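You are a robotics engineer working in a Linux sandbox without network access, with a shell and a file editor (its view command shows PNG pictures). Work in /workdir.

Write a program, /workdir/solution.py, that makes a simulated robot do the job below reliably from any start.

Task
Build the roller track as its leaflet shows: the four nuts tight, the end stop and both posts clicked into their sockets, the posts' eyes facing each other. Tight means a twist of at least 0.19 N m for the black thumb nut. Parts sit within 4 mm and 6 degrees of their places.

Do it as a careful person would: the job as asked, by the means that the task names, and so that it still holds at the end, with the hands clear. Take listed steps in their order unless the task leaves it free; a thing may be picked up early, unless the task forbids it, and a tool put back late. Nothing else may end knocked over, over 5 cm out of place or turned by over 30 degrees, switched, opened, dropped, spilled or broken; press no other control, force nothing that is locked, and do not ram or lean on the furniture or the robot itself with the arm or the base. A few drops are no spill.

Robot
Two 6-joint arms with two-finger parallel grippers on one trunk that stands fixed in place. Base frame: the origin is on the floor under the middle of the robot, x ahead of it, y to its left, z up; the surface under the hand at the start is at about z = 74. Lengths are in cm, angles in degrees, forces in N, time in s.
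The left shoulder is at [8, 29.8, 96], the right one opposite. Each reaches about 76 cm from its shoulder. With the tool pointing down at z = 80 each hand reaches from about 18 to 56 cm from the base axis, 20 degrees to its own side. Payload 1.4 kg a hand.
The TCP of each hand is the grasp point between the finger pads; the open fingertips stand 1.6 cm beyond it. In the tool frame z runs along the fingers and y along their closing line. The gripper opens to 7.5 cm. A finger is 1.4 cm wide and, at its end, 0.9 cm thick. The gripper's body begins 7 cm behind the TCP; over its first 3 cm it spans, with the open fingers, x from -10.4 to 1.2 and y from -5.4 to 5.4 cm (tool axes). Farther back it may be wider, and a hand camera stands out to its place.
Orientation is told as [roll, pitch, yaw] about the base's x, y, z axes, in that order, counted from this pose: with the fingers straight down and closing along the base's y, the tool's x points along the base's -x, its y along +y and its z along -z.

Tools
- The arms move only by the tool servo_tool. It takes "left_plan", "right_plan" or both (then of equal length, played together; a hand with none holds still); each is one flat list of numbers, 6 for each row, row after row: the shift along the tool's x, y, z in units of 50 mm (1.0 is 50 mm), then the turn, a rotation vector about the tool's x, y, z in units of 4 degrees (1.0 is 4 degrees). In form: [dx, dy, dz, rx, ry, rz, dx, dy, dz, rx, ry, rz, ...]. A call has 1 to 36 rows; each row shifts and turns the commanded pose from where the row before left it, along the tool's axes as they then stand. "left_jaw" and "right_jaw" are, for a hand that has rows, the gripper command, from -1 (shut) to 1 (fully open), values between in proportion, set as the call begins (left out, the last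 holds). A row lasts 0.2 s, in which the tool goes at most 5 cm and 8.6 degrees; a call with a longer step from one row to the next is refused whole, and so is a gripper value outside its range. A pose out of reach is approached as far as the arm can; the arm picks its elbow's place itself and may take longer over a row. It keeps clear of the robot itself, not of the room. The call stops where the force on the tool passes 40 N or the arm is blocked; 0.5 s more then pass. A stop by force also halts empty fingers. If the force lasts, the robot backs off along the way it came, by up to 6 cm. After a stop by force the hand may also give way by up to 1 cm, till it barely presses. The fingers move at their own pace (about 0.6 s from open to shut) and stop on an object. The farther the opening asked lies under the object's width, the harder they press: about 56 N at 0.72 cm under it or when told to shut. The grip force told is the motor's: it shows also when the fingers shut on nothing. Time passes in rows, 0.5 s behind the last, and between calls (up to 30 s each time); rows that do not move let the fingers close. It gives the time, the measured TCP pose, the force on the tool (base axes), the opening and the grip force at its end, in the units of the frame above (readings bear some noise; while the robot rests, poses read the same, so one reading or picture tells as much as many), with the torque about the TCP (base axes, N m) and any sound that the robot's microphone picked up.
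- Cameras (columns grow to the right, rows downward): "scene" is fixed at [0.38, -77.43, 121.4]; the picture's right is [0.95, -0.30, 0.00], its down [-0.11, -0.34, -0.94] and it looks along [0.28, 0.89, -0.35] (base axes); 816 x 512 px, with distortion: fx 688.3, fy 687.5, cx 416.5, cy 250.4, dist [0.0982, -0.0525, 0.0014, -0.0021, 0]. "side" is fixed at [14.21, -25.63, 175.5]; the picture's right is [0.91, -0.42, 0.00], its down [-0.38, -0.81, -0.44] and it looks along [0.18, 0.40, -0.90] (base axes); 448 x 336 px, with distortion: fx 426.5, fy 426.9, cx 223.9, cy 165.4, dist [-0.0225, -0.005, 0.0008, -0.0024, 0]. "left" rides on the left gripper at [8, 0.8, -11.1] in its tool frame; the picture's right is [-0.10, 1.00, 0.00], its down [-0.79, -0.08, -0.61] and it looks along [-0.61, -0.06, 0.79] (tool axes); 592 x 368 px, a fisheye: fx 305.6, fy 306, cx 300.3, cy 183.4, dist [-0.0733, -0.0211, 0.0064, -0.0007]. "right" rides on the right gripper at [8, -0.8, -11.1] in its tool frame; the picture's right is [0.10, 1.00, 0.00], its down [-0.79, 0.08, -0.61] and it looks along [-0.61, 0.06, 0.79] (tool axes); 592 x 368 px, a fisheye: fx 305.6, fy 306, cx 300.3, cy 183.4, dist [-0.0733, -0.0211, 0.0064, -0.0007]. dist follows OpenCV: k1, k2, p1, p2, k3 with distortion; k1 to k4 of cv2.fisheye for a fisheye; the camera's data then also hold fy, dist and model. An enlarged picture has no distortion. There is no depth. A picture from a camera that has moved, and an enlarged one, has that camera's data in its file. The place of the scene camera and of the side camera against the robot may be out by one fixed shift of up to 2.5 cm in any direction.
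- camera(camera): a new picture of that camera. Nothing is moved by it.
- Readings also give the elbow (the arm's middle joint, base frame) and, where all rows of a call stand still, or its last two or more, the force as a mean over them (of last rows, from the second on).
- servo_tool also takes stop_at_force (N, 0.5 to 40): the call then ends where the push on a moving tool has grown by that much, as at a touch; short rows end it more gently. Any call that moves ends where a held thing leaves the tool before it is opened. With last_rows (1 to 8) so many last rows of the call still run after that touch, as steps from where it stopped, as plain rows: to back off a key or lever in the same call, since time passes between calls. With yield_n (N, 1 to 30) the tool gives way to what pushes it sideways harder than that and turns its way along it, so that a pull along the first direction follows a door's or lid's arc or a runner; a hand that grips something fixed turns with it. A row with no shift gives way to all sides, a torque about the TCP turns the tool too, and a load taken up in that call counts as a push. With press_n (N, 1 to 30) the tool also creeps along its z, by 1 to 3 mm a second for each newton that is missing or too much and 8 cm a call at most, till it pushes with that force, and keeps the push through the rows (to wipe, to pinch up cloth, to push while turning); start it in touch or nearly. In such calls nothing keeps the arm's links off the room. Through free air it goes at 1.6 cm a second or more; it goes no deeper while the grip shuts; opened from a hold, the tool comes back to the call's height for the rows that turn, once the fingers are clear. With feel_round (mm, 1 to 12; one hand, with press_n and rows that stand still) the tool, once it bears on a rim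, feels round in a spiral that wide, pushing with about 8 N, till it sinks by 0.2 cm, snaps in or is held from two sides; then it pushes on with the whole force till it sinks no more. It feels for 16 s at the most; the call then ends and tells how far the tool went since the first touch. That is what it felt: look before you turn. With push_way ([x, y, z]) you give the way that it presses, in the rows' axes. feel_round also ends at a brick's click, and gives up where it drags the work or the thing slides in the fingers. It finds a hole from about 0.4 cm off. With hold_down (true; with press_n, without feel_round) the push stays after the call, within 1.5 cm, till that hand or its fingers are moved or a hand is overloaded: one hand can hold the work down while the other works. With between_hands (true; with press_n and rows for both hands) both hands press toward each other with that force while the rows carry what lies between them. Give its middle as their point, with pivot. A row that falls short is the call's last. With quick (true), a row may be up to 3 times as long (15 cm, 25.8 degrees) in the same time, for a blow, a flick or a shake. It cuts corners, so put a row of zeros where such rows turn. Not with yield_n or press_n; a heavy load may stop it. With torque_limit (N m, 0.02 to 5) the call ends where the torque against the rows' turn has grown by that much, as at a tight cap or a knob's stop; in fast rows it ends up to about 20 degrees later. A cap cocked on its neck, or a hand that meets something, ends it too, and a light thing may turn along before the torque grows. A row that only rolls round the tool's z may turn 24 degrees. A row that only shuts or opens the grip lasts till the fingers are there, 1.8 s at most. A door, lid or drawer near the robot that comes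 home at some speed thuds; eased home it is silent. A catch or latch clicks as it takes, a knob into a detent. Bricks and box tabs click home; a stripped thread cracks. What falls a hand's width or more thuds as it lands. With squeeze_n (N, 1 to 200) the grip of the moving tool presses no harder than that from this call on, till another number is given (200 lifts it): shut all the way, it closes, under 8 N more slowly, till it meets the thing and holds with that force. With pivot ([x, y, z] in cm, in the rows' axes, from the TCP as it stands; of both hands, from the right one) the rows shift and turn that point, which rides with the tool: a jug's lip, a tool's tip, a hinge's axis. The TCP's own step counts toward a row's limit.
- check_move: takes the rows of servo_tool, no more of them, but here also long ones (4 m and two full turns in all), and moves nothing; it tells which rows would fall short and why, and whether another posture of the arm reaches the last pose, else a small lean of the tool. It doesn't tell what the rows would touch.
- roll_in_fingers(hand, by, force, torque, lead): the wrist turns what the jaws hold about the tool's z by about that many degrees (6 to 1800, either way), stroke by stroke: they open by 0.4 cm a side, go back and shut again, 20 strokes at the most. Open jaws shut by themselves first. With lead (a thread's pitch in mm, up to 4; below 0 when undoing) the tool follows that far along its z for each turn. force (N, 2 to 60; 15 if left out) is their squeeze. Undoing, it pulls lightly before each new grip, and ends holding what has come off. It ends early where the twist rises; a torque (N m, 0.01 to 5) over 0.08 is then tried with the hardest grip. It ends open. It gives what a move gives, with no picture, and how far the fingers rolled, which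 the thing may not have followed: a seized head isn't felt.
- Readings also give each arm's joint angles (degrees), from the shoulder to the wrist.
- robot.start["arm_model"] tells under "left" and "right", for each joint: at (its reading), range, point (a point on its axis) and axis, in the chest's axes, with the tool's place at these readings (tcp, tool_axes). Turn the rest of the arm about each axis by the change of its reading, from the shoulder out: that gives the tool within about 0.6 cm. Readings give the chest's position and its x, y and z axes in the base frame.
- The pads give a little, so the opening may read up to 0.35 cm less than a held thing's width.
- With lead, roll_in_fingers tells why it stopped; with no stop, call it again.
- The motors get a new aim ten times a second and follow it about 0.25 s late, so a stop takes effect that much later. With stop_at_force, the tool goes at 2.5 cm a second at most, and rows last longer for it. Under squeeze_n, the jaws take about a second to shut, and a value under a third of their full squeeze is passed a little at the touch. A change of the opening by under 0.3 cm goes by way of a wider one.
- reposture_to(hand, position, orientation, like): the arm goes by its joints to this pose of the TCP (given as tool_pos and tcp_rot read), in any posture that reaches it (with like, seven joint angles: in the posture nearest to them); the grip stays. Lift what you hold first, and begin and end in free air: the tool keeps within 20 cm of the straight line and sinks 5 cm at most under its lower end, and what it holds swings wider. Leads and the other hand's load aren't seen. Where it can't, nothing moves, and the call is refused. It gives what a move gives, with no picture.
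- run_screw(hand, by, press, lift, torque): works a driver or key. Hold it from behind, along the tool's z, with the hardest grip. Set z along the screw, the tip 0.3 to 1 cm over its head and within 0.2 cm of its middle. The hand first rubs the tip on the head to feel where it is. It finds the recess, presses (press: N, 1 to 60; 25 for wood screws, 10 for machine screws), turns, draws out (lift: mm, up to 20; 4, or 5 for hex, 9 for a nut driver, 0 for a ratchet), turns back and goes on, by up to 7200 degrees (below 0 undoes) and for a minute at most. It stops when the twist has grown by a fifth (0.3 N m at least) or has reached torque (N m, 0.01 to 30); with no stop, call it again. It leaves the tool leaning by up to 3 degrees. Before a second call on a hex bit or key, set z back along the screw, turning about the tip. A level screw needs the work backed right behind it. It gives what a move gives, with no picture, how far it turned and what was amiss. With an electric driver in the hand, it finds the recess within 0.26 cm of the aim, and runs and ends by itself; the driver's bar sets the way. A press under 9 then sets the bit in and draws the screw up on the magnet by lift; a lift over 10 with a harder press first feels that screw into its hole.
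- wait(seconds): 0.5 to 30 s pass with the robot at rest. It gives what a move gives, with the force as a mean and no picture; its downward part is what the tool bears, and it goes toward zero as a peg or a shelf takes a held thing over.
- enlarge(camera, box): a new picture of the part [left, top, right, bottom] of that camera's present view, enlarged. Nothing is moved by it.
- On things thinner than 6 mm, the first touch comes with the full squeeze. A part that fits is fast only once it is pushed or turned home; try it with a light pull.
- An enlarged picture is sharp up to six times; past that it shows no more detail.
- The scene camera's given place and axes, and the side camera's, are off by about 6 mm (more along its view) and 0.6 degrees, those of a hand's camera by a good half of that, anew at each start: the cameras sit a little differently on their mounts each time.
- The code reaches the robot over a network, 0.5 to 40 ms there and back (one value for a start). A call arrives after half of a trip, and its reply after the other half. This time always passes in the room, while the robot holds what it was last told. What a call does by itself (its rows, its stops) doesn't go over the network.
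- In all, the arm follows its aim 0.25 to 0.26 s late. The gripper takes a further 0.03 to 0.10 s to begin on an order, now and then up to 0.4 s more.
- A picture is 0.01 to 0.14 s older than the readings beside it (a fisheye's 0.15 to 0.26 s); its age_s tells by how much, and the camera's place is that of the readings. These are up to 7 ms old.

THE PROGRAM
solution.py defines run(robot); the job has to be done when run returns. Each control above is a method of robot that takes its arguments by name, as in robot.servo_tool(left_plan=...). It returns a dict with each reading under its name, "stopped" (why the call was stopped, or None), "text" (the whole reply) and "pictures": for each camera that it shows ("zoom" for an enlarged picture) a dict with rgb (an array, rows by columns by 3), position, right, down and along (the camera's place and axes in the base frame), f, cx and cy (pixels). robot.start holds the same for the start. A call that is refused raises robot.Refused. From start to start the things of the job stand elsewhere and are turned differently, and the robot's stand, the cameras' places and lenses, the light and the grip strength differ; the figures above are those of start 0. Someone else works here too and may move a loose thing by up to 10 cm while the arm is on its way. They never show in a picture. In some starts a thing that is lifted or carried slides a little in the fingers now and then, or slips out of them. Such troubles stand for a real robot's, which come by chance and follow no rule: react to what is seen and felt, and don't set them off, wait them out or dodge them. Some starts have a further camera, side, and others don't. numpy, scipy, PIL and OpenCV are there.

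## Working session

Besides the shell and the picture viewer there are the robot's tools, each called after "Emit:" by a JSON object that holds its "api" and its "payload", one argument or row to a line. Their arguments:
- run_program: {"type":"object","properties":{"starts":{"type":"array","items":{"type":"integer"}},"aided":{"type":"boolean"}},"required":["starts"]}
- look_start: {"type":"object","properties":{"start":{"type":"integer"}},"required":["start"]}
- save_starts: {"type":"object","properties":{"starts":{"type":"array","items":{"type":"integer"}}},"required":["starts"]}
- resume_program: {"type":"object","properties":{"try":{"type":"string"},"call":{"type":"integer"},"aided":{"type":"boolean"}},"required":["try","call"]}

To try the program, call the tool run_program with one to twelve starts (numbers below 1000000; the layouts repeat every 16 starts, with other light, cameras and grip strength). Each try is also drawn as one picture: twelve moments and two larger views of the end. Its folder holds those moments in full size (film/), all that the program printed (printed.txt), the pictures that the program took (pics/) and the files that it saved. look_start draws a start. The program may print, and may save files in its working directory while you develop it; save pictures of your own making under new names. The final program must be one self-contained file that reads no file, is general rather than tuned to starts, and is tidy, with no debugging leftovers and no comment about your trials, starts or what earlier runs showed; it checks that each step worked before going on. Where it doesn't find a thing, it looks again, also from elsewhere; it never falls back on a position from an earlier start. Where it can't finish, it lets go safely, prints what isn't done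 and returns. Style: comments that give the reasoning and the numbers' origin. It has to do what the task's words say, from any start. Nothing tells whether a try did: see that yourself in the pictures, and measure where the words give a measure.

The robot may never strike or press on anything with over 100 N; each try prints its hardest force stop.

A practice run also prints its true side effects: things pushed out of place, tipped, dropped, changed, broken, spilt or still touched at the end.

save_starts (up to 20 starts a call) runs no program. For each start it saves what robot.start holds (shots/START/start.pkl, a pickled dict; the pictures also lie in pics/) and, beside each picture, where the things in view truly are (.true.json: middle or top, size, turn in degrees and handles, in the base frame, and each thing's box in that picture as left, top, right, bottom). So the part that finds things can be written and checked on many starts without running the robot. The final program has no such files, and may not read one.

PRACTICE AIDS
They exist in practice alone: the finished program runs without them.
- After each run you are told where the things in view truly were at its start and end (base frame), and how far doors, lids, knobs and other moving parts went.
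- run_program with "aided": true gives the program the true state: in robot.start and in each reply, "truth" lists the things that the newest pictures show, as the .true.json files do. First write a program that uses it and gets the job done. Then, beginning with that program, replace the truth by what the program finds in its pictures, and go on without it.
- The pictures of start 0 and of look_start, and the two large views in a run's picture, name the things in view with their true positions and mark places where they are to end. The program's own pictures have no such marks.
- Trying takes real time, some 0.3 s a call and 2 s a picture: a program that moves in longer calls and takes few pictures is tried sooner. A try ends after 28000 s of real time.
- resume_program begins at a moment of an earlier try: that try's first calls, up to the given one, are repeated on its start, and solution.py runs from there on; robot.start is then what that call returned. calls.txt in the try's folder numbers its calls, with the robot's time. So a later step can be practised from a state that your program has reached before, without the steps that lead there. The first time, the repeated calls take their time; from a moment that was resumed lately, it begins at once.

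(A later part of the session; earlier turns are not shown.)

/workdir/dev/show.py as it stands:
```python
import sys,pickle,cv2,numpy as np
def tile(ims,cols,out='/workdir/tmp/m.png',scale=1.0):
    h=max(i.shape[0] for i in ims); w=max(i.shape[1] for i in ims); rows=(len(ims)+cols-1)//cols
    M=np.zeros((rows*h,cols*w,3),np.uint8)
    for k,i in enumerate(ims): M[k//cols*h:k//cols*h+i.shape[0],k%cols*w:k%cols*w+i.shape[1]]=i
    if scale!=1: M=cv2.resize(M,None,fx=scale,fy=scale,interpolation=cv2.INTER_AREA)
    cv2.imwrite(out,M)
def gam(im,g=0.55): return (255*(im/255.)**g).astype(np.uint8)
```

```bash
cd /workdir; cat src/40_arm.py src/50_survey.py
```

```text
# --------------------------------------------------------------------------------------------------------------- arms
# Link lengths and ranges are those of robot.start["arm_model"], with all joints counted from the upright upper arm
# and the hanging hand: swing, shoulder, elbow, wrist pitch, wrist roll, hand turn.

LOWEST, HIGHEST = np.array([-148, -88, -66, -178, -88, -118]), np.array([148, 118, 85, -2, 88, 118])
UPPER_ARM, FOREARM, WRIST = 26.4, (24.5, 0, 6), 7.4
DOWN = Ry(180)
HAND = shift(-4.4, 0, -16.63) @ DOWN
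# How far a joint's aim must lead before friction lets it go: some three quarters of what slow to-and-fro moves show,
# since too much lead makes corrections overshoot.
SLACK = np.array([0.03, 0.15, 0.06, 0.35, 0.35, 0.42])
LASH = np.array([0.13, 0.04, 0.02, 0.04, 0.07, 0.05])  # how far pictures show each link to trail its motor's reading


def hand_pose(x, y, z, yaw=0.0, pitch=0.0):
    """Fingers down, the camera behind them as seen along yaw; a negative pitch leans the fingertips forward."""
    return shift(x, y, z) @ Rz(yaw) @ Ry(pitch) @ DOWN


def picture_pose(picture):
    u, _, v = np.linalg.svd(np.c_[picture["right"], picture["down"], picture["along"]])
    M = shift(*picture["position"])
    M[:3, :3] = u @ v
    return M


def chain(q):
    """The tool's pose from the foot of the arm."""
    return (Rz(q[0]) @ shift(2) @ Ry(q[1]) @ shift(z=UPPER_ARM) @ Ry(q[2]) @ shift(*FOREARM)
            @ Ry(q[3]) @ shift(z=-WRIST) @ Rx(q[4]) @ Rz(q[5]) @ HAND)


def joints(M):
    """The inverse of chain, elbow up. Beyond reach the elbow comes out past its stop."""
    E = M @ inv(HAND)
    p = E[:3, 3]
    swing = np.degrees(np.arctan2(p[1], p[0]))
    R = Rz(-swing) @ E
    pitch = np.arctan2(R[0, 2], R[2, 2])
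    roll, spin = np.arcsin(np.clip(-R[1, 2], -1, 1)), np.arctan2(R[1, 0], R[1, 1])
    out, up = np.hypot(p[0], p[1]) - 2 + WRIST * np.sin(pitch), p[2] + WRIST * np.cos(pitch)
    a, b = UPPER_ARM, norm(FOREARM)
    cosine = (out ** 2 + up ** 2 - a * a - b * b) / (2 * a * b)
    bend = np.arccos(max(cosine, -1)) if cosine < 1 else 1 - cosine
    shoulder = np.arctan2(out, up) - np.arctan2(b * np.sin(bend), a + b * np.cos(bend))
    elbow = bend - np.arctan2(FOREARM[0], FOREARM[2])
    return np.r_[swing, np.degrees([shoulder, elbow, pitch - shoulder - elbow, roll, spin])]


class Arm:
    """One arm in true coordinates: offsets turn the motors' readings into the joints' real angles.

    told is the tool's pose as it is read, counted from the told place of the arm's foot; base is the foot's true place.
    """

    def __init__(self, robot, side):
        self.robot, self.side = robot, side
        self.told_base = np.array(robot.start["chest position"]) + (6, 30 if side == "left" else -30, 0)
        self.base, self.offsets, self.errors = self.told_base, np.zeros(6), np.zeros(9)
        picture = robot.start["pictures"].get(side) or robot.camera(camera=side)["pictures"][side]
        self.lens = {key: picture[key] for key in ("f", "fy", "cx", "cy", "dist")}
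        self.frame = picture["rgb"].shape[1::-1]
        self.read, self.lash, self.white = None, np.zeros(6), None
        self.note(robot.start)
        self.restart()
        self.first = self.q
        self.told_mount = inv(shift(*self.told_base) @ self.told) @ picture_pose(picture)
        self.mount = self.told_mount
        self.held = None

    def correct(self, errors):
        """Takes six joint offsets and a small shift. In its first posture the tool's place is read about right."""
        self.goal = self.goal + errors[:6] - self.offsets
        self.errors, self.offsets = errors, errors[:6]
        self.base = self.told_base + (chain(self.first) - chain(self.first + self.offsets))[:3, 3] + errors[6:]

    def forward(self, q):
        return shift(*self.base) @ chain(q)

    def inverse(self, M):
        return joints(shift(*-self.base) @ M)

    def margin(self, q):
        """Degrees to the nearest joint stop."""
        return np.minimum(q - self.offsets - LOWEST, HIGHEST - q + self.offsets).min()

    def note(self, reply):
        self.told = shift(*(reply[self.side + "_tool_pos"] - self.told_base))
        self.told[:3, :3] = Rotation.from_euler("xyz", reply[self.side + "_tcp_rot"], degrees=True).as_matrix()
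        self.told = self.told @ DOWN
        before, self.read = self.read, joints(self.told)
        if before is not None:
            self.lash = np.clip(self.lash + before - self.read, -LASH, LASH)
        self.width, self.force = reply[self.side + "_width"], np.array(reply[self.side + "_ft_force"])
        self.reply = reply

    @property
    def q(self):
        return self.read + self.lash + self.offsets

    @property
    def pose(self):
        return self.forward(self.q)

    def restart(self):
        """After a stop the robot takes up its aim from where the arm stands."""
        self.aim, self.goal, self.slack, self.bias = self.told, self.q, -self.lash, np.zeros(6)

    def play(self, path, rest=3, width=None, **options):
        """Runs through joint angles, one row each, and tells whether it got to the end."""
        rows = []
        for q in path:
            self.slack = np.clip(self.slack + 6 * (q - self.goal), -SLACK - LASH, SLACK + LASH)
            self.goal = q
            aim = chain(q - self.offsets + self.slack + self.bias)
            x = twist(inv(self.aim) @ aim)
            parts = int(max(norm(x[:3]) / 4.8, norm(x[3:]) / 8.3)) + 1  # a row takes 5 cm and 8.6 degrees at most
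            for M in [self.aim @ step(x * (i + 1) / parts) for i in range(parts)]:
                rows.append(twist(inv(self.aim) @ M) / (5, 5, 5, 4, 4, 4))
                self.aim = M
        rows += [np.zeros(6)] * rest
        if width is not None:
            options[self.side + "_jaw"] = float(np.clip(width / 3.75 - 1, -1, 1))
        for i in range(0, len(rows), 36):
            self.note(self.robot.servo_tool(**{self.side + "_plan": np.ravel(rows[i:i + 36]).tolist()}, **options))
            if self.reply["stopped"] or "as far as the arm can" in self.reply["text"]:
                self.restart()
                return False
        return True

    def line(self, A, B, pace=1.0):
        """Joint angles along a straight line, in steps of pace cm or three times as many degrees."""
        x = twist(inv(A) @ B)
        n = int(max(norm(x[:3]), norm(x[3:]) / 3) / pace) + 1
        return [self.inverse(A @ step(x * (i + 1) / n)) for i in range(n)]

    def slide(self, M, pace=1.0, **options):
        path = self.line(self.forward(self.goal), M, pace)
        if min(map(self.margin, path)) < -3:
            raise Trouble("a move is out of reach")
        return self.play(path, **options)

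    def jaws(self, width, rest=4, **options):
        self.play([], rest, width, **options)

    def bodies(self, M, width):
        return gripper(M, width, SOLID_FINGERS) + [(CAMERA, M)]

    def raised(self, q, floor):
        """The posture near q in which hand and load are above floor(points); at long reach it draws in and leans."""
        for _ in range(12):
            M = self.forward(q)
            P = [apply(W, solid.corners) for solid, W in self.bodies(M, 6)]
            P = np.vstack(P + ([apply(M @ self.held.local, self.held.solid.bounds)] if self.held else []))
            lack = np.max(floor(P) - P[:, 2])
            if lack < 0.05:
                break
            M = shift(z=min(lack, 3)) @ M
            inward = shift(*apply(Rz(q[0]), (-0.3, 0, 0)))
            for _ in range(20):
                if self.inverse(M)[2] > min(q[2], LOWEST[2] + 12):
                    break
                M = inward @ M
            q = self.inverse(M)
            q[3] = min(q[3], HIGHEST[3] + self.offsets[3] - 3)
        return q

    def travel(self, M, floor, rest=4, **options):
        """Goes up, across above floor, and down to M."""
        start, end = self.goal, self.inverse(M)
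        if self.margin(end) < -3:
            raise Trouble("a place is out of reach")
        a, b = self.raised(start, floor), self.raised(end, floor)
        way = [start] + self.line(self.forward(start), self.forward(a), 2)
        way += [self.raised(a + (b - a) * t, floor) for t in np.linspace(0, 1, 13)[1:]]
        way = np.array(way + self.line(self.forward(b), M, 2))
        moves = np.array([twist(inv(self.forward(p)) @ self.forward(q)) for p, q in zip(way, way[1:])])
        rows = np.r_[0, np.cumsum(np.maximum(norm(moves[:, :3]) / 3.5, norm(moves[:, 3:]) / 7.5) + 1e-6)]
        n = int(rows[-1]) + 3  # easing in and out takes a row at each end
        speed = np.minimum(np.minimum(np.arange(n) + 1, n - np.arange(n)), 3)
        at = np.cumsum(speed) / speed.sum() * rows[-1]
        self.bias = np.zeros(6)
        if not self.play(np.array([np.interp(at, rows, joint) for joint in way.T]).T, rest, **options):
            raise Trouble("the arm was stopped on its way: %s" % (self.reply["stopped"] or "out of reach"))

    def nudge(self, M, point, sharp, above=0.0, **options):
        """One step from where the arm is read to be, to bring a point of the tool frame above its place under M.

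        Friction makes small moves of the wrist uncertain. So wrist joints that are within sharp degrees are aimed at
        the middle of the band in which it holds them, and the stiff first three joints make up for them.
        """
        now, q, place = self.q, self.inverse(M), apply(M, point) + (0, 0, above)
        q[3:] = np.where(abs(q - now)[3:] < sharp, now[3:], q[3:])
        for _ in range(2):
            here = apply(self.forward(q), point)
            J = np.array([apply(self.forward(q + 0.1 * e), point) - here for e in np.eye(6)[:3]]).T / 0.1
            q[:3] += np.linalg.solve(J.T @ J + 1e-4 * np.eye(3), J.T @ (place - here))
        miss = self.goal - now
        crept = (self.slack == 0) & (abs(miss) > 0.12)  # so its aim has wandered to the edge of the band
        self.bias = np.clip(self.bias + miss + crept * np.sign(miss) * SLACK, -1.5, 1.5)
        self.goal, self.slack = now, np.zeros(6)
        return self.play([q], **options)

    def settle(self, M, point, within, sharp, above=0.0, tries=4):
        for _ in range(tries):
            off = apply(self.pose, point) - apply(M, point) - (0, 0, above)
            if norm(off) < within and abs(self.inverse(M) - self.q)[3:].max() < 1.5 * sharp:
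                break
            self.nudge(M, point, sharp, above)

    def zoom(self, u, v, half):
        """An undistorted picture of the square about the direction (u, v, 1) of the hand camera."""
        lens = self.lens
        ends = np.array([[[u - half, v], [u + half, v]]], float)
        K = np.array([[lens["f"], 0, lens["cx"]], [0, lens["fy"], lens["cy"]], [0, 0, 1]], float)
        x, y = cv2.fisheye.distortPoints(ends, K, np.array(lens["dist"][:4], float))[0].T
        middle = np.clip(y.mean(), 6, self.frame[1] - 6)  # a flat box is filled out to a square, even past the frame
        frame = [max(x[0], 0), middle - 5, min(x[1], self.frame[0]), middle + 5]
        return View(self, self.robot.enlarge(camera=self.side, box=[int(round(b)) for b in frame])["pictures"]["zoom"])

    def look(self, points, spare=1.0):
        """A picture of these points, and of spare cm round them."""
        P = apply(inv(self.pose @ self.mount), points)
        depth = np.maximum(P[:, 2:], 4)
        low, high = ((P[:, :2] - spare) / depth).min(0), ((P[:, :2] + spare) / depth).max(0)
        low, high = np.clip(low, (-1, -1.4), (0.6, 0)), np.clip(high, (-0.6, -1), (1, 0.35))  # the palm hides v > 0.35
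        middle = np.maximum((low + high) / 2, (-1, -0.64))
        return self.zoom(*middle, np.clip(np.r_[middle - low, high - middle].max(), 0.14, 0.85))


# -------------------------------------------------------------------------------------------------------- calibration

LANDMARKS = ("bed", "full tray", "full rack")
LOOSE = {"rail": 2, "stop": 1, "sender": 1, "nut": 4, "reflector": 1}
POSTS = ("reflector", "sender")


def sight(kind, view, guess=None):
    """Where a big thing stands before the camera: (kind, view, pose in the camera's frame, covariance), or None."""
    guesses = [guess] if guess is not None else candidates(kind, [view], lambda P: P[:, 0] < 72, 2, spread=0.5)
    fits = [Fit([Thing(kind, M)], [view], (2, 2, 2, 4, 4, 4), (1.5, 1, 0.6, 0.3, 0.15, 0.08)) for M in guesses]
    fit = max(fits, key=lambda f: f.score, default=None)
    if fit is None or fit.score < 0.58 or fit.count < 200:
        return None
    # Besides the fit's own error, play and flex put the hand some 0.08 cm and 0.15 degrees off in each posture.
    tool = inv(fit.pose) @ view.tool
    J = np.array([twist(tool @ step(e) @ inv(tool)) for e in np.diag(np.repeat([0.08, 0.15], 3))]).T
    return kind, view, inv(view.pose) @ fit.pose, 4 * np.linalg.inv(fit.information + 1e-3 * np.eye(6)) + J @ J.T


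def calibrate(arms, sightings):
    """Sets each arm's joint offsets so that the landmarks stand level and still. Returns their poses."""
    kinds = sorted({kind for kind, _, _, _ in sightings})
    roots = [np.linalg.cholesky(np.linalg.inv(cover)).T for _, _, _, cover in sightings]
    first = {kind: view.pose @ N for kind, view, N, _ in sightings}
    doubt = np.array([0.3, 0.6, 0.9, 4, 1.5, 3.5, 0.15, 0.15, 0.2])  # the wrist has most of the error that the task tells of

    def unpack(x):
        arms[0].correct(x[:9].copy())
        arms[1].correct(x[9:18].copy())
        return {kind: shift(a, b, TABLE) @ Rz(c) for kind, (a, b, c) in zip(kinds, x[18:].reshape(-1, 3))}

    def errors(x):
        places = unpack(x)
        out = [x[:18] / np.tile(doubt, 2)]
        for (kind, view, N, _), root in zip(sightings, roots):
            D = inv(view.pose @ N) @ places[kind]
            out.append(root @ twist(D @ Rz(180) if D[0, 0] < 0 and LOOKS[kind][0] == 180 else D))
        return np.concatenate(out)

    x = np.concatenate([arm.errors for arm in arms] + [[*first[kind][:2, 3], heading(first[kind])] for kind in kinds])
    result = least_squares(errors, least_squares(errors, x, max_nfev=4).x, loss="cauchy", f_scale=3, max_nfev=8)
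    places = unpack(result.x)
    LOG("calib", *[a.errors for a in arms], "res", norm(result.fun[18:].reshape(-1, 6)).round(1))
    return places


# -------------------------------------------------------------------------------------------------------------- scene

class Scene:
    """The two arms and what is known of the table."""

    def __init__(self, robot):
        self.arms = [Arm(robot, side) for side in ("left", "right")]
        self.things, self.views, self.sightings, self.places = [], [], [], {}
        self.bed = self.leaflet = None

    def others(self, *left_out):
        return [thing for thing in self.things if thing not in left_out]

    def floor(self, P):
        """The height to travel at: 3 cm over the posts, the tallest parts, and as far from the leaflet."""
        height = np.full(len(P), 12.4)
        if self.leaflet:
            x, y, _ = apply(inv(self.leaflet.pose), P).T
            height = np.maximum(height, np.minimum((x + 5.5) * np.sqrt(3), 30) * (abs(y - 13.7) < 25))
        return TABLE + height

    def park(self, arm):
        side = np.sign(arm.base[1])
        M = hand_pose(24, 43.5 * side, 98, 35 * side)  # drawn in and to its own side, out of the other arm's way
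        if norm(arm.pose[:3, 3] - M[:3, 3]) > 4:
            arm.travel(M, self.floor)

    def go(self, arm, M, **options):
        self.park(self.arms[arm is self.arms[0]])
        arm.travel(M, self.floor, **options)

    def overlook(self, arm, place, yaw=0.0, height=22.0):
        """Takes the camera as nearly over a place as the arm allows, seen along yaw from the arm's foot."""
        swing = np.degrees(np.arctan2(*(place - arm.base)[1::-1]))
        for back in range(40):
            M = shift(place[0], place[1], TABLE + height) @ Rz(swing) @ shift(-back) @ Ry(-min(back, 16)) @ Rz(yaw)
            M = M @ shift(3) @ DOWN
            if arm.margin(arm.inverse(M)) > 6:
                return self.go(arm, M, width=7.5)
        raise Trouble("no arm's posture looks at a place")

    def note_landmarks(self, view):
        self.views.append(view)
        for kind in LANDMARKS:
            guess = self.places.get(kind)
            if guess is None or shown(view, SOLIDS[kind], guess) > 0.4:
                seen = guess is not None and sight(kind, view, guess) or sight(kind, view)
                self.sightings += [seen] if seen else []
        if self.sightings and self.sightings[-1][1] is view:
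            self.places = calibrate(self.arms, self.sightings)

    def check_camera(self, arm):
        """Finds how the camera sits, from the fingers; if the background hides their edges it waits for another."""
        if arm.mount is arm.told_mount:
            views = []
            for width in (1.0, 6.0):
                arm.jaws(width)
                views.append(arm.zoom(0, 0.05, 0.4))
            mount = find_mount(arm, views)
            arm.mount = arm.mount if mount is None else mount

    def survey(self):
        """Each hand looks over its half of the table, and from two sides at a landmark to tell its joints apart."""
        for arm in self.arms:
            side = np.sign(arm.base[1])
            for x, y, pitch in ((37, 10, -5), (47, 11, -16), (50, 34, -16), (37, 34, -5)):
                self.go(arm, hand_pose(x, y * side, 98, 0, pitch), width=7.5)
                view = arm.zoom(0, -0.52, 0.85)
                self.check_camera(arm)
                self.note_landmarks(view)
            arm.white = np.median([view.white for view in self.views[-4:]], 0)
            if self.places:
                near = min(self.places.values(), key=lambda M: norm(M[:3, 3] - arm.base - (25, 0, 0)))[:3, 3]
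                for yaw in (-75, 75):
                    self.overlook(arm, near, yaw)
                    self.note_landmarks(arm.look(near + box(pair(12), pair(12), (0, 4)), 0))
        for arm, y in itertools.product(self.arms, (22, 0, 48)):
            if len(self.places) < len(LANDMARKS):
                self.overlook(arm, np.array([45, y * np.sign(arm.base[1]), TABLE]))
                self.note_landmarks(arm.zoom(0, -0.52, 0.85))
        if len(self.places) < len(LANDMARKS):
            raise Trouble("not found: " + ", ".join(kind for kind in LANDMARKS if kind not in self.places))
        self.bed, tray, rack = (Thing(kind.split()[-1], self.places[kind]) for kind in LANDMARKS)
        self.things = [self.bed, tray, rack] + [Thing("plate", M, rack) for M in IN_RACK]
        self.things += [Thing("roller", M, tray) for M in IN_TRAY]
        fits = [Fit([Thing("leaflet", M)], self.views, (1, 1, 0.3, 0.3, 2, 3), (1.5, 1, 0.5, 0.25), self.things)
                for M in candidates("leaflet", self.views, lambda P: P[:, 0] > 45, 3, Rz(-40), 0.4)]
        best = max(fits, key=lambda fit: fit.score, default=None)
        if best and best.score > 0.35:
            self.leaflet = Thing("leaflet", level(best.pose))
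            self.things.append(self.leaflet)
        LOG("leaflet", [round(f.score, 2) for f in fits])
        for kind, count in LOOSE.items():
            self.gather(kind, count)
        self.map_clutter()
        self.views, self.sightings = [], []

    def vacant(self, P, others, gap=0.5):
        """Which places on the table are before the leaflet and clear of the other things."""
        free = np.full(len(P), True)
        if self.leaflet:
            x, y, _ = apply(inv(self.leaflet.pose), P).T
            free = (x < -2) & (x > -55) & (abs(y - 13.7) < 45)  # the bench is 50 cm deep there, the kit's share 70 wide
        for thing in others:
            near = np.flatnonzero(free & (norm(P - thing.middle) < thing.solid.radius + gap + 1))
            if len(near):
                free[near] = thing.solid.gap(apply(inv(thing.pose), P[near] + (0, 0, 0.3))) > gap
        return free

    def gather(self, kind, count):
        """Adds the things of a kind. A doubtful one is looked at from close by; if none is left, from more places."""
        more = [(x, y, yaw) for yaw in (0, 60) for x, y in itertools.product((52, 30), (-8, 18, -30, 42))]
        rejected = []
        while count:
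            ranked = sorted((vouch(kind, self.views, M, self.things) for M in candidates(
                kind, self.views, lambda P: self.vacant(P, self.things + rejected), count + 5, spread=0.15)),
                key=lambda found: -found[0])
            LOG(kind, [(round(float(s), 2), M[:2, 3].round()) for s, M in ranked[:count + 2]])
            for score, M in ranked:
                if count and score > 0.2 and self.vacant(M[None, :3, 3], self.things)[0]:
                    if score < 0.4 or kind in POSTS:
                        score, M = self.look_closer(kind, M)
                    thing = Thing(kind, M)
                    if kind in POSTS and score >= 0.4:
                        thing.local = eye_forward(thing, self.views, self.things)
                    (self.things if score >= 0.4 else rejected).append(thing)
                    count -= score >= 0.4
            if count and not more:
                raise Trouble("not found: " + kind)
            for _ in range(2 if count else 0):
                x, y, yaw = more.pop(0)
                self.views.append(self.close_view(np.array([[x, y, TABLE]]), yaw, 15))

    def look_closer(self, kind, guess):
        """Scores a candidate afresh in a close view, in which it may lie a centimetre from where it was expected."""
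        self.views.append(self.close_view(Thing(kind, guess).bounds))
        poses = [guess] + candidates(kind, self.views[-1:], lambda P: norm(P - guess[:3, 3]) < 2.5, 1)
        turns = (0, 90, 180, 270) if kind in POSTS else (0,)
        found = [vouch(kind, self.views[-1:], M @ Rz(a), self.things) for M in poses for a in turns]
        LOG("  close", np.array([s for s, _ in found]))
        return max(found, key=lambda pair: pair[0])

    def close_view(self, points, yaw=0.0, spare=3.0):
        arm = min(self.arms, key=lambda a: norm(points.mean(0) - a.base))
        self.overlook(arm, points.mean(0), yaw, 17)
        return arm.look(points, spare)

    def map_clutter(self):
        """Points over the table that no view shows against bare table, and that no known thing explains."""
        P = box(np.arange(14, 80, 0.5), np.arange(-48, 56, 0.5), [TABLE + 1.5])
        for view in self.views:
            at, seen = lookup(view, apply(inv(view.pose), P))
            P = P[~seen | (view.colour("pale")[at] < 128)]
        self.clutter = P[self.vacant(P - (0, 0, 1.5), [t for t in self.things if t is not self.leaflet], 1.0)]
```

```bash
cd /workdir; cat src/60_plan.py src/70_hands.py; cat dev/hooks.py dev/e5.py dev/ck.sh dev/lg.sh
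```

```text
# ----------------------------------------------------------------------------------------------------------- planning

class Part:
    """How a kind of part is handled.

    The fingers close across width, along its y turned by one of yaws, with the TCP at height and at one of the
    offsets along the fingers' breadth. They may come askew by up to roll or swivel, for the part to right itself as
    they shut. It first meets its seat entry above it, and finds its way in when it is no more than play aside.
    """

    def __init__(self, width, opening, height, yaws, turns, entry, play, offsets=(0,), roll=0, swivel=0):
        self.width, self.opening, self.height, self.yaws, self.turns = width, opening, height, yaws, turns
        self.entry, self.play, self.offsets, self.roll, self.swivel = entry, play, offsets, roll, swivel


ROUND = tuple(range(0, 360, 20))
PARTS = {
    "plate": Part(0.6, 2.6, 3.9, (0, 180), (0, 180), 4.6, 0.2, (0, 1.8, -1.8, 5.4, -5.4), roll=15),
    "roller": Part(2.0, 2.7, 0.7, (90, -90), (0, 180), 2.05, 0.2, (0, -1), roll=20),
    "rail": Part(1.6, 3.0, 1.8, (0, 180), (0, 180), 2.2, 0.12, (0, 3, -3, 6, -6, 9.5, -9.5), roll=30),
    "nut": Part(2.42, 3.8, 1.85, ROUND, ROUND, 1.0, 0.18),
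    "stop": Part(0.96, 3.0, 7.0, (90, -90), (0, 180), 0.8, 0.13, roll=10, swivel=30),
    "reflector": Part(1.94, 4.0, 7.9, (0, 90, 180, 270), (0,), 0.8, 0.13, roll=5, swivel=25),
}
PARTS["sender"] = PARTS["reflector"]
SEATS = {
    "plate": [shift(0, GAUGE * s, BED_TOP) for s in SIGNS],
    "roller": [shift(PITCH * i, 0, 4.4) for i in range(-2, 3)],
    "rail": [shift(0, GAUGE * s, PILLAR_TOP) for s in SIGNS],
    "nut": [shift(STUD_X * sx, GAUGE * sy, RAIL_TOP) for sx in SIGNS for sy in SIGNS],
    "stop": [shift(STUD_X, 0, BED_TOP)],
    "reflector": [shift(0, SOCKET_Y, BED_TOP) @ Rz(180)],
    "sender": [shift(0, -SOCKET_Y, BED_TOP)],
}


def clearance(bodies, things, least=1.5):
    """The narrowest gap between any of the (solid, pose) bodies and any of the things, up to least."""
    for (solid, M), thing in itertools.product(bodies, things):
        if norm(thing.middle - apply(M, solid.middle)) < solid.radius + thing.solid.radius + least:
            N = inv(thing.pose) @ M
            for a, P in ((thing.solid, apply(N, solid.points)), (solid, apply(inv(N), thing.solid.points))):
                P = P[((P > a.bounds[0] - 1.5) & (P < a.bounds[-1] + 1.5)).all(1)]
                least = min(least, a.gap(P).min()) if len(P) else least
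    return least


def grasps(kind):
    """Yields (cost, the tool's pose on the part as it comes, its pose on the part once that is held)."""
    part = PARTS[kind]
    askew = [(roll, 0) for roll in range(-part.roll, part.roll + 1, 5)]
    askew += [(0, s * share * part.swivel) for s in SIGNS for share in (0.5, 1) if part.swivel]
    for yaw, offset, pitch in itertools.product(part.yaws, part.offsets, (0, -6, -12, -18, -26, -34, -42, 8, 16, 24)):
        # Near the table a leaning fingertip must be higher by what its corner dips.
        low = kind in ("rail", "nut")
        at = shift(y=0.2 * (kind in POSTS)) @ Rz(yaw) @ shift(offset, 0, part.height + low * (0.6 * abs(np.sin(np.radians(pitch))) - TIP))
        hand = Ry(pitch) @ shift(z=TIP * low) @ DOWN
        for roll, swivel in askew:
            cost = abs(pitch) / 25 + abs(offset) / 10 + abs(roll) / (40 if kind == "roller" else 8) + abs(swivel) / 20
            dip = low * abs(np.sin(np.radians(roll))) * (part.width / 2 + 0.4)
            yield cost, shift(z=dip) @ at @ Rz(swivel) @ Rx(roll) @ hand, at @ hand


class Plan:
    """An arm, its pose on the part to pick it, and the pose in which the part is to be set down."""

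    def __init__(self, cost, arm, pick, hold, goal):
        self.cost, self.arm, self.pick, self.hold, self.goal = cost, arm, pick, hold, goal


class Planner(Scene):
    def strain(self, arm, *poses):
        """A cost for coming near a joint's stop, where there is little room to correct."""
        margin = min(arm.margin(arm.inverse(M)) for M in poses)
        return np.inf if margin < 3 else max(14 - margin, 0) / 6

    def crowding(self, arm, thing, poses, width):
        """A cost for the hand's nearness to other things and to the table at these poses."""
        bodies = [body for M in poses for body in arm.bodies(M, width)]
        gap = clearance(bodies, self.others(thing))
        low = min(apply(M, solid.corners)[:, 2].min() for solid, M in bodies if solid in (PALM, CAMERA))
        if gap < 0.1 or low < TABLE + 1:
            return np.inf
        near = self.clutter[norm(self.clutter - poses[0][:3, 3]) < 16]
        unknown = min([solid.gap(apply(inv(M), near)).min() for solid, M in bodies[:4] if len(near)] + [1.0])
        return 2 * (1.5 - gap) ** 2 + 2 * (1 - max(unknown, 0))

    def picks(self, thing, arms):
        """The ways to take hold of a thing that the arms reach, cheapest first."""
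        found = []
        for arm, (cost, pick, hold) in itertools.product(arms, grasps(thing.kind)):
            M = thing.pose @ pick
            cost += self.strain(arm, M)
            if cost < np.inf:
                found.append(Plan(cost + self.strain(arm, M @ shift(z=-5)), arm, pick, hold, None))
        return sorted((plan for plan in found if plan.cost < np.inf), key=lambda plan: plan.cost)

    def room(self, thing, plan):
        M = thing.pose @ plan.pick
        return self.crowding(plan.arm, thing, [M, M @ shift(z=-2), M @ shift(z=-5)], PARTS[thing.kind].opening)

    def best_goal(self, thing, arm, hold, goals, bound=np.inf):
        """The cheapest of the goals for a part that is held so: (cost, goal)."""
        part, best = PARTS[thing.kind], (np.inf, None)
        ranked = [(cost + self.strain(arm, goal @ hold, shift(z=part.entry + 1.5) @ goal @ hold), goal) for cost, goal in goals]
        for cost, goal in sorted(ranked, key=lambda option: option[0]):
            if cost >= min(best[0], bound):
                break
            M = goal @ hold
            cost += self.crowding(arm, thing, [M, M @ shift(z=-2)], part.width + 0.7)
            best = min(best, (cost, goal), key=lambda option: option[0])
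        return best

    def goals(self, kind, seat):
        """The poses in which a part fills its seat, with their costs."""
        rolls = (0, -8, 8, -16, 16) if kind == "roller" else (0,)
        return [(abs(roll) / 40, self.bed.pose @ seat @ Rz(a) @ Ry(roll)) for a in PARTS[kind].turns for roll in rolls]

    def direct(self, thing, goals, arms, upright=False):
        """The cheapest way for one arm to take a thing to one of the goals, or None."""
        best, known = None, {}
        for plan in self.picks(thing, arms):
            bound = best.cost if best else np.inf
            if plan.cost >= bound:
                break
            key = (plan.arm.side, plan.hold.round(2).tobytes())
            if key not in known:
                known[key] = (np.inf, None) if upright and tilt(plan.hold) > 1 else self.best_goal(
                    thing, plan.arm, plan.hold, goals, bound - plan.cost)
            plan.cost, plan.goal = plan.cost + known[key][0], known[key][1]
            if plan.cost < bound:
                plan.cost += self.room(thing, plan)
                best = plan if plan.cost < bound else best
        return best


# ------------------------------------------------------------------------------------------------ taking and setting

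def spread(a, b, reach):
    """First steps for a fit: a grid of three by three along two axes."""
    return [reach * (i * np.eye(6)[a] + j * np.eye(6)[b]) for i in (0, -1, 1) for j in (0, -1, 1)]


class Hands(Planner):
    def locate(self, thing, view, rough):
        """Puts a resting thing, with all that it holds, where the view shows it; tells whether the view does."""
        group = [thing] + [t for t in self.things if t.holder is thing]
        spin = 0.01 if thing.kind == "nut" else np.degrees(1 / thing.solid.radius)
        doubt = np.array([1, 1, 0.6, 0.7, 0.7, 0.6 * spin]) * (0.7 if rough else 0.25)
        if thing.holder:
            doubt[2:5] = 0.005, 0.03, 0.03
        if rough:
            fit = best_fit(group, view, doubt, spread(0, 1, 0.8), self.things)
        else:
            fit = Fit(group, [view], doubt, (0.3, 0.15, 0.08), self.things)
        LOG("locate", thing.kind, fit.x, fit.score, fit.count)
        if fit.score > 0.33:
            thing.put(fit.pose, thing.holder)
        return fit.score > 0.33

    def see_grip(self, view, plan):
        """Measures how the held thing sits in the fingers, which centre it and square it but for its pitch.

        One picture tells its distance poorly, so what was known before counts for much, unless it has clearly slid.
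        """
        thing = view.arm.held
        thing.local = plan.grip
        fit = Fit([thing], [view], (0.02, 0.04, 0.02, 0.2, 0.15, 0.25), (0.25, 0.15, 0.08), self.things, view.tool)
        slid = best_fit([thing], view, (0.3, 0.04, 0.3, 0.2, 3, 0.25), spread(0, 2, 0.4), self.things, view.tool, 0.3)
        LOG("grip", fit.x, fit.score, "or", slid.x, slid.score, fit.count)
        if slid.score > 1.15 * fit.score:
            fit, plan.grip = slid, step(slid.x * (1, 0, 1, 0, 1, 0)) @ plan.grip
        thing.put(fit.pose, view.arm)

    def pick(self, thing, plan):
        arm, part = plan.arm, PARTS[thing.kind]
        depth = thing.solid.bounds[-1, 2] - part.height + TIP  # how far the fingertips reach past its top

        def look(rough):
            view = arm.look(thing.bounds, 2.5 if rough or thing.holder else 1)
            if not (self.locate(thing.holder or thing, view, rough) and (not thing.holder or self.locate(thing, view, False))):
                raise Trouble("the %s does not show where it was" % thing.kind)
            return thing.pose @ plan.pick

        self.go(arm, thing.pose @ plan.pick @ shift(z=-depth - 3.5), width=part.opening)
        M = look(True) @ shift(z=-depth - 0.6)
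        arm.slide(M, 1.5)
        M = look(False)
        arm.settle(M @ shift(z=-depth - 0.6), (0, 0, TIP), 0.15, 0.8)
        arm.slide(M, 1.5)
        LOG("down", twist(inv(M) @ arm.pose), arm.force)
        arm.settle(M, (0, 0, TIP / 2), 0.12, 0.8, tries=2)
        LOG("down", twist(inv(M) @ arm.pose), arm.force)
        arm.jaws(0, 6, squeeze_n=200)
        LOG("shut", arm.width, arm.reply[arm.side + "_grip_force"], twist(inv(M) @ arm.pose))
        if abs(arm.width - part.width + 0.1) > 0.35:
            raise Trouble("the fingers shut to %.1f cm on the %s" % (arm.width, thing.kind))
        plan.grip = step(twist(inv(arm.pose) @ M) * (1, 0, 1, 0, 1, 0)) @ inv(plan.hold)
        arm.held, thing.holder, thing.local = thing, arm, plan.grip
        arm.slide(shift(z=2.5) @ M, 1.3)
        self.see_grip(arm.look(thing.bounds, 0.8), plan)

    def misfit(self, thing, seat):
        """The steps of a part's ends from their places in the seat, in the bed's frame."""
        P = thing.solid.bounds[::2] * ((0, 1, 0) if thing.kind == "roller" else (1, 1, 0))
        return apply(inv(self.bed.pose) @ thing.pose, P) - apply(seat, P)

    def insert(self, plan, seat):
        arm = plan.arm
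        thing, part = arm.held, PARTS[arm.held.kind]
        sharp = np.array([0.5, 0.5, np.degrees(0.04 / norm(thing.solid.bounds[0, :2]))])

        def tool(height):
            return self.bed.pose @ shift(z=height) @ seat @ inv(thing.local)

        def look(rough=False):
            around = apply(self.bed.pose @ seat, box(pair(4), pair(4), [0]))
            view = arm.look(np.vstack([thing.bounds, apply(self.bed.pose @ seat, thing.solid.bounds), around]), 1.5)
            if not self.locate(self.bed, view, rough):
                raise Trouble("the bed does not show where it was")
            self.see_grip(view, plan)

        def show(what):
            off = self.misfit(thing, seat)
            LOG(what, off[[0, 3]].ravel(), arm.force)

        def align():
            for _ in range(6):
                off = self.misfit(thing, seat) - (0, 0, part.entry + 0.4)
                show("  off")
                if norm(off[:, :2]).max() < 0.45 * part.play and abs(off[:, 2]).max() < 0.25:
                    break
                arm.nudge(tool(part.entry), thing.local[:3, 3], sharp, 0.4)

        self.go(arm, tool(part.entry + 1.8))
        look(True)
        arm.slide(tool(part.entry + 0.6))
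        for attempt in range(4):
            align()
            look()
            align()
            arm.nudge(tool(part.entry), thing.local[:3, 3], 9, -0.6)
            show("peck")
            look()
            show("seen")
            if self.misfit(thing, seat)[:, 2].max() < part.entry - 0.3:
                break
            arm.slide(tool(part.entry + 0.6))
        else:
            raise Trouble("the %s does not go in" % thing.kind)
        if thing.kind != "nut":
            arm.slide(tool(-0.3), 0.8)
            show("down")
        if thing.kind in ("stop",) + POSTS:
            LOG(arm.reply["text"])
            arm.play([], 10, press_n=20)
            show("press")
            LOG(arm.reply["text"])
            arm.restart()
        look()
        show("seen")

    def release(self, arm, holder):
        thing, part = arm.held, PARTS[arm.held.kind]
        thing.put(thing.pose, holder)
        arm.held = None
        arm.jaws(part.width + 0.7)
        arm.slide(arm.forward(arm.goal) @ shift(z=-4), 1.5)

# ==== development hooks (not part of the final program) ====
import pickle as _pk, os as _os, time as _time, glob as _glob, traceback as _tb
np.set_printoptions(suppress=True,precision=2,linewidth=200,legacy='1.25')
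_LOG=open('log.txt','w',buffering=1) if not globals().get('OFFLINE') else None
_NV=[0]; _SC=[]
def _clock(): return max([x.reply['clock'] for x in getattr(_SC[0],'arms',[])] or [0]) if _SC else 0
def LOG(*a):
    print('[%.1f v%d]'%(_clock(),_NV[0]-1),*[('%.2f'%x if isinstance(x,float) else x) for x in a],file=_LOG)
_START=int(_os.getcwd().split('start')[-1].split('_')[0]) if 'start' in _os.getcwd() else 0
if not globals().get('OFFLINE'):
    _vi=View.__init__
    def _vinit(self,arm,picture):
        _vi(self,arm,picture); self.index=_NV[0]; _NV[0]+=1; ts=_SC[0].things
        _os.makedirs('views',exist_ok=True)
        _pk.dump(dict(side=arm.side,width=arm.width,pic={**picture,'rgb':None},told_mount=arm.told_mount,mount=arm.mount,offsets=arm.offsets,base=arm.base,told_base=arm.told_base,first=arm.first,errors=arm.errors,lash=arm.lash,white=arm.white,clock=arm.reply['clock'],
                      held=arm.held and (arm.held.kind,arm.held.local),hi=arm.held and ts.index(arm.held),things=[(t.kind,t.pose) for t in ts],holders=[ts.index(t.holder) if t.holder in ts else None for t in ts]),open('views/%d.pkl'%self.index,'wb'))
    View.__init__=_vinit
    _si=Scene.__init__
    def _sinit(self,*a): _SC.append(self); self.things=[]; _si(self,*a)
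    Scene.__init__=_sinit
def CHECK(job,name):
    "pickles the job's state for resume_program"
    robot=job.arms[0].robot; pics=[a.reply.get('pictures') for a in job.arms]
    class P(_pk.Pickler):
        def persistent_id(s,o):
            if o is robot: return 'robot'
            if isinstance(o,View) or o is not None and any(o is p for p in pics): return 'none'
            if isinstance(o,type) and globals().get(o.__name__) is o: return o.__name__
    with open('ck_%.2f_%s.pkl'%(_clock(),name.replace(' ','-')),'wb') as f: P(f).dump(job)
    LOG('CHECK',name,'cpu %.0f'%_time.process_time())
def RESTORE(cls,robot,f=None):
    if f is None:
        fs=_glob.glob('/workdir/tmp/ck/%d_*.pkl'%_START); t=lambda f: float(f.split('_')[-1][:-4]); f=min(fs,key=lambda f:abs(t(f)-robot.start['clock'])); LOG('restored',f,robot.start['clock'])
    class U(_pk.Unpickler):
        def persistent_load(s,k): return robot if k=='robot' else None if k=='none' else globals().get(k,cls)
    job=U(open(f,'rb')).load(); job.__class__=cls; _SC[:]=[job]; return job
def COMPARE(job):
    T=_pk.load(open('/workdir/tmp/truth.pkl','rb'))[_START%16]; o=''
    for t in job.things:
        c=[(norm(t.middle[:2]-m[:2]),(heading(t.pose)-y+180)%360-180) for n,m,y in T if t.kind in n.replace('reflector post','reflector')]
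        if c: d,a=min(c); o+=' %s %.1f'%(t.kind[:3],d)+(' (%.0f)'%a if t.kind in POSTS else '')
    LOG('vs truth',o)
def run(robot):
    try:
        if robot.start['clock']>1: job=RESTORE(Hands,robot)
        else: job=Hands(robot); job.survey(); COMPARE(job); CHECK(job,'survey')
        for kind in PARTS:
            for k,seat in enumerate(SEATS[kind]):
                if any(t.holder is job.bed and t.kind==kind and norm(t.local[:3,3]-seat[:3,3])<1.5 for t in job.things): continue
                t0=_time.process_time(); plan=None
                for thing in sorted([t for t in job.things if t.kind==kind and t.holder is not job.bed],key=lambda t:norm(t.middle-job.arms[0].base-(25,0,0))):
                    plan=job.direct(thing,job.goals(kind,seat),job.arms[:1],kind=='nut') or job.direct(thing,job.goals(kind,seat),job.arms[1:],kind=='nut')
                    if plan: break
                if not plan: LOG('NO PLAN',kind); continue
                LOG('PLAN',kind,plan.arm.side,plan.cost,twist(inv(plan.hold)@plan.pick),twist(plan.hold@DOWN),_time.process_time()-t0)
                arm=plan.arm; job.pick(thing,plan); s=inv(job.bed.pose)@plan.goal
                s=min([inv(job.bed.pose)@g for c,g in job.goals(kind,seat)],key=lambda g:norm(twist(inv(g)@s)))
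                job.insert(plan,s)
                if kind=='nut':
                    CHECK(job,'nuton%d'%k)
                    for i in range(3):
                        r=robot.roll_in_fingers(hand=arm.side,by=720,force=15,torque=0.3,lead=2); arm.note(r); arm.restart(); LOG('roll',job.misfit(thing,s).mean(0),r['text'])
                        if r['stopped']: break
                job.release(arm,job.bed); thing.local=s
                v=arm.look(thing.bounds,4); job.locate(job.bed,v,False); f=Fit([thing],[v],(.2,.2,.3,1,1,1),(.3,.15,.08),job.things); LOG('placed',f.x,f.score)
                CHECK(job,'%s%d'%(kind,k))
    except Exception: LOG(_tb.format_exc())
#!/bin/bash
# ck.sh run : checkpoints with their call numbers; makes them the current ones for RESTORE
python3 - "$1" <<'P'
import sys,glob,pickle,shutil,os
d=glob.glob('/workdir/runs/'+sys.argv[1]+'*')[0]; calls=[l.split() for l in open(d+'/calls.txt') if l[0].isdigit()]; s=d.split('start')[-1].split('_')[0]; o=[]
for f in glob.glob('/workdir/tmp/ck/%s_*.pkl'%s): os.remove(f)
for f in glob.glob(d+'/ck_*.pkl'):
    _,t,name=os.path.basename(f)[:-4].split('_'); t=float(t); shutil.copy(f,'/workdir/tmp/ck/%s_%.2f.pkl'%(s,t))
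    c=[c for c in calls if abs(float(c[1])-t)<0.06]; o.append((t,name,c[-1][0] if c else '?'))
print(os.path.basename(d),' '.join('%s:%s'%x[1:] for x in sorted(o)))
P
#!/bin/bash
grep -E '^\[|Error|Trouble|line ' /workdir/runs/$1*/log.txt | grep -v calib | sed -E 's/ +/ /g; s/\[ /[/g; s/ \]/]/g; s/([ [-])0\./\1./g' | cut -c1-${2:-170}
```

```bash
cd /workdir; cat dev/off.py dev/v.py; ls runs; ls runs/015_start16 | head -20; ls start0/pics; nproc; free -m
```

```text
import os; os.environ['OMP_NUM_THREADS']=os.environ['OPENBLAS_NUM_THREADS']='1'
import pickle,glob,time,sys,numpy as np,cv2
from show import tile,gam
OFFLINE=True
exec(compile(''.join(open(f).read() for f in sorted(glob.glob('/workdir/src/*.py'))),'src','exec'))
np.set_printoptions(suppress=True,precision=2,linewidth=200)
LOG=print
START=pickle.load(open('/workdir/shots/0/start.pkl','rb')); TRUTH=pickle.load(open('/workdir/tmp/truth.pkl','rb'))
class _R: start=START
def rundir(r): return glob.glob(f'/workdir/runs/{r}*')[0]
def load(r,idx=None,arms=None):
    d=rundir(r); fs=sorted(glob.glob(d+'/pics/*_zoom.png'),key=lambda f:int(os.path.basename(f).split('_')[0])); ms=sorted(int(os.path.basename(f)[:-4]) for f in glob.glob(d+'/views/*.pkl')); out=[]
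    for i,f in zip(ms,fs[-len(ms):] if len(fs)>len(ms) else fs):
        if idx is not None and i not in idx: continue
        m=pickle.load(open(f'{d}/views/{i}.pkl','rb'))
        a=Arm(_R,m['side']) if arms is None else arms.setdefault(m['side'],Arm(_R,m['side']))
        for k in('told_mount','mount','offsets','base','width'): setattr(a,k,m[k])
        a.lash=m.get('lash',np.zeros(6)); a.white=m.get('white'); a.told_base=m.get('told_base',m['base']); a.first=m.get('first',a.first); a.errors=m.get('errors',a.errors)
        v=View(a,{**m['pic'],'rgb':np.ascontiguousarray(cv2.imread(f)[:,:,::-1])}); v.meta=m; v.index=i
        v.things=[Thing(k,p) for k,p in m['things']]; out.append(v)
        for t,h in zip(v.things,m.get('holders',[])):
            if h is not None: t.put(t.pose,v.things[h])
        a.read=v.read; a.lash=np.zeros(6)
        if m.get('hi') is not None: a.held=v.things[m['hi']]; a.held.put(v.tool@m['held'][1],a)
    return out
def draw(v,items=(),scale=1,g=0.8,label=None):
    im=cv2.resize(gam(v.rgb[:,:,::-1],g),None,fx=scale,fy=scale,interpolation=cv2.INTER_CUBIC if scale>1 else cv2.INTER_AREA)
    for t in items:
        m=Match(v,[t],0.05,items)
        if not len(m.P): continue
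        w=m.hits(np.eye(4))
        for p,k in zip(m.px,w): cv2.circle(im,tuple(np.round(((p+.5)*scale-.5)*8).astype(int)),7,(0,255,0) if k>0.3 else (255,0,255),-1,cv2.LINE_AA,3)
    cv2.putText(im,label or str(v.index),(3,14),0,.5,(0,0,255),1,cv2.LINE_AA); return im
def job_from(run,name,cls=None):
    g=dict(globals()); g['OFFLINE']=True; exec(open('/workdir/dev/hooks.py').read(),g)
    return g['RESTORE'](cls or globals().get('Job',Hands),None,sorted(glob.glob(rundir(run)+'/ck_*_%s.pkl'%name))[-1])
from off import *
# v.py run idx... : draws views with the things as known at that time (or from a checkpoint: -c name; -n: as known at the next view)
a=sys.argv[1:]; ck=None; sc=None
if '-c' in a: i=a.index('-c'); ck=job_from(a[0],a[i+1]); del a[i:i+2]
if '-s' in a: i=a.index('-s'); sc=float(a[i+1]); del a[i:i+2]
bare='-b' in a; nxt='-n' in a; a=[x for x in a if x not in('-b','-n')]
ims=[]
for v in load(a[0],list(map(int,a[1:]))):
    T=ck.things if ck else v.things
    if nxt:
        m=pickle.load(open(rundir(a[0])+'/views/%d.pkl'%(v.index+1),'rb')); T=[Thing(k,v.tool@m['held'][1] if i==m['hi']==v.meta['hi'] else p) for i,(k,p) in enumerate(m['things'])]
    ims.append(draw(v,[] if bare else T,sc or (1 if len(a)<6 else .66)))
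tile(ims,2 if len(ims)<5 else 3)
002_start8
003_start8
004_start8
005_start8
006_start0
006_start1
006_start7
006_start9
007_start0
007_start7
007_start9
008_start0
009_start16
009_start17
009_start18
009_start19
009_start20
009_start21
009_start22
009_start25
009_start26
009_start27
009_start29
009_start30
010_start16
010_start27
011_start16
011_start27
012_start27
013_start16
014_start16
015_start16
016_start17
016_start18
016_start19
016_start20
calls.txt
ck_225.40_roller0.pkl
ck_259.80_roller1.pkl
ck_298.10_roller2.pkl
ck_338.10_roller3.pkl
ck_372.10_roller4.pkl
film
film.png
log.txt
pics
printed.txt
solution.py
views
000_left.json
000_left.png
000_right.json
000_right.png
000_scene.json
000_scene.png
000_side.json
000_side.png
2
               total        used        free      shared  buff/cache   available
Mem:            3987         339        3535          13         333        3647
Swap:              0           0           0
```

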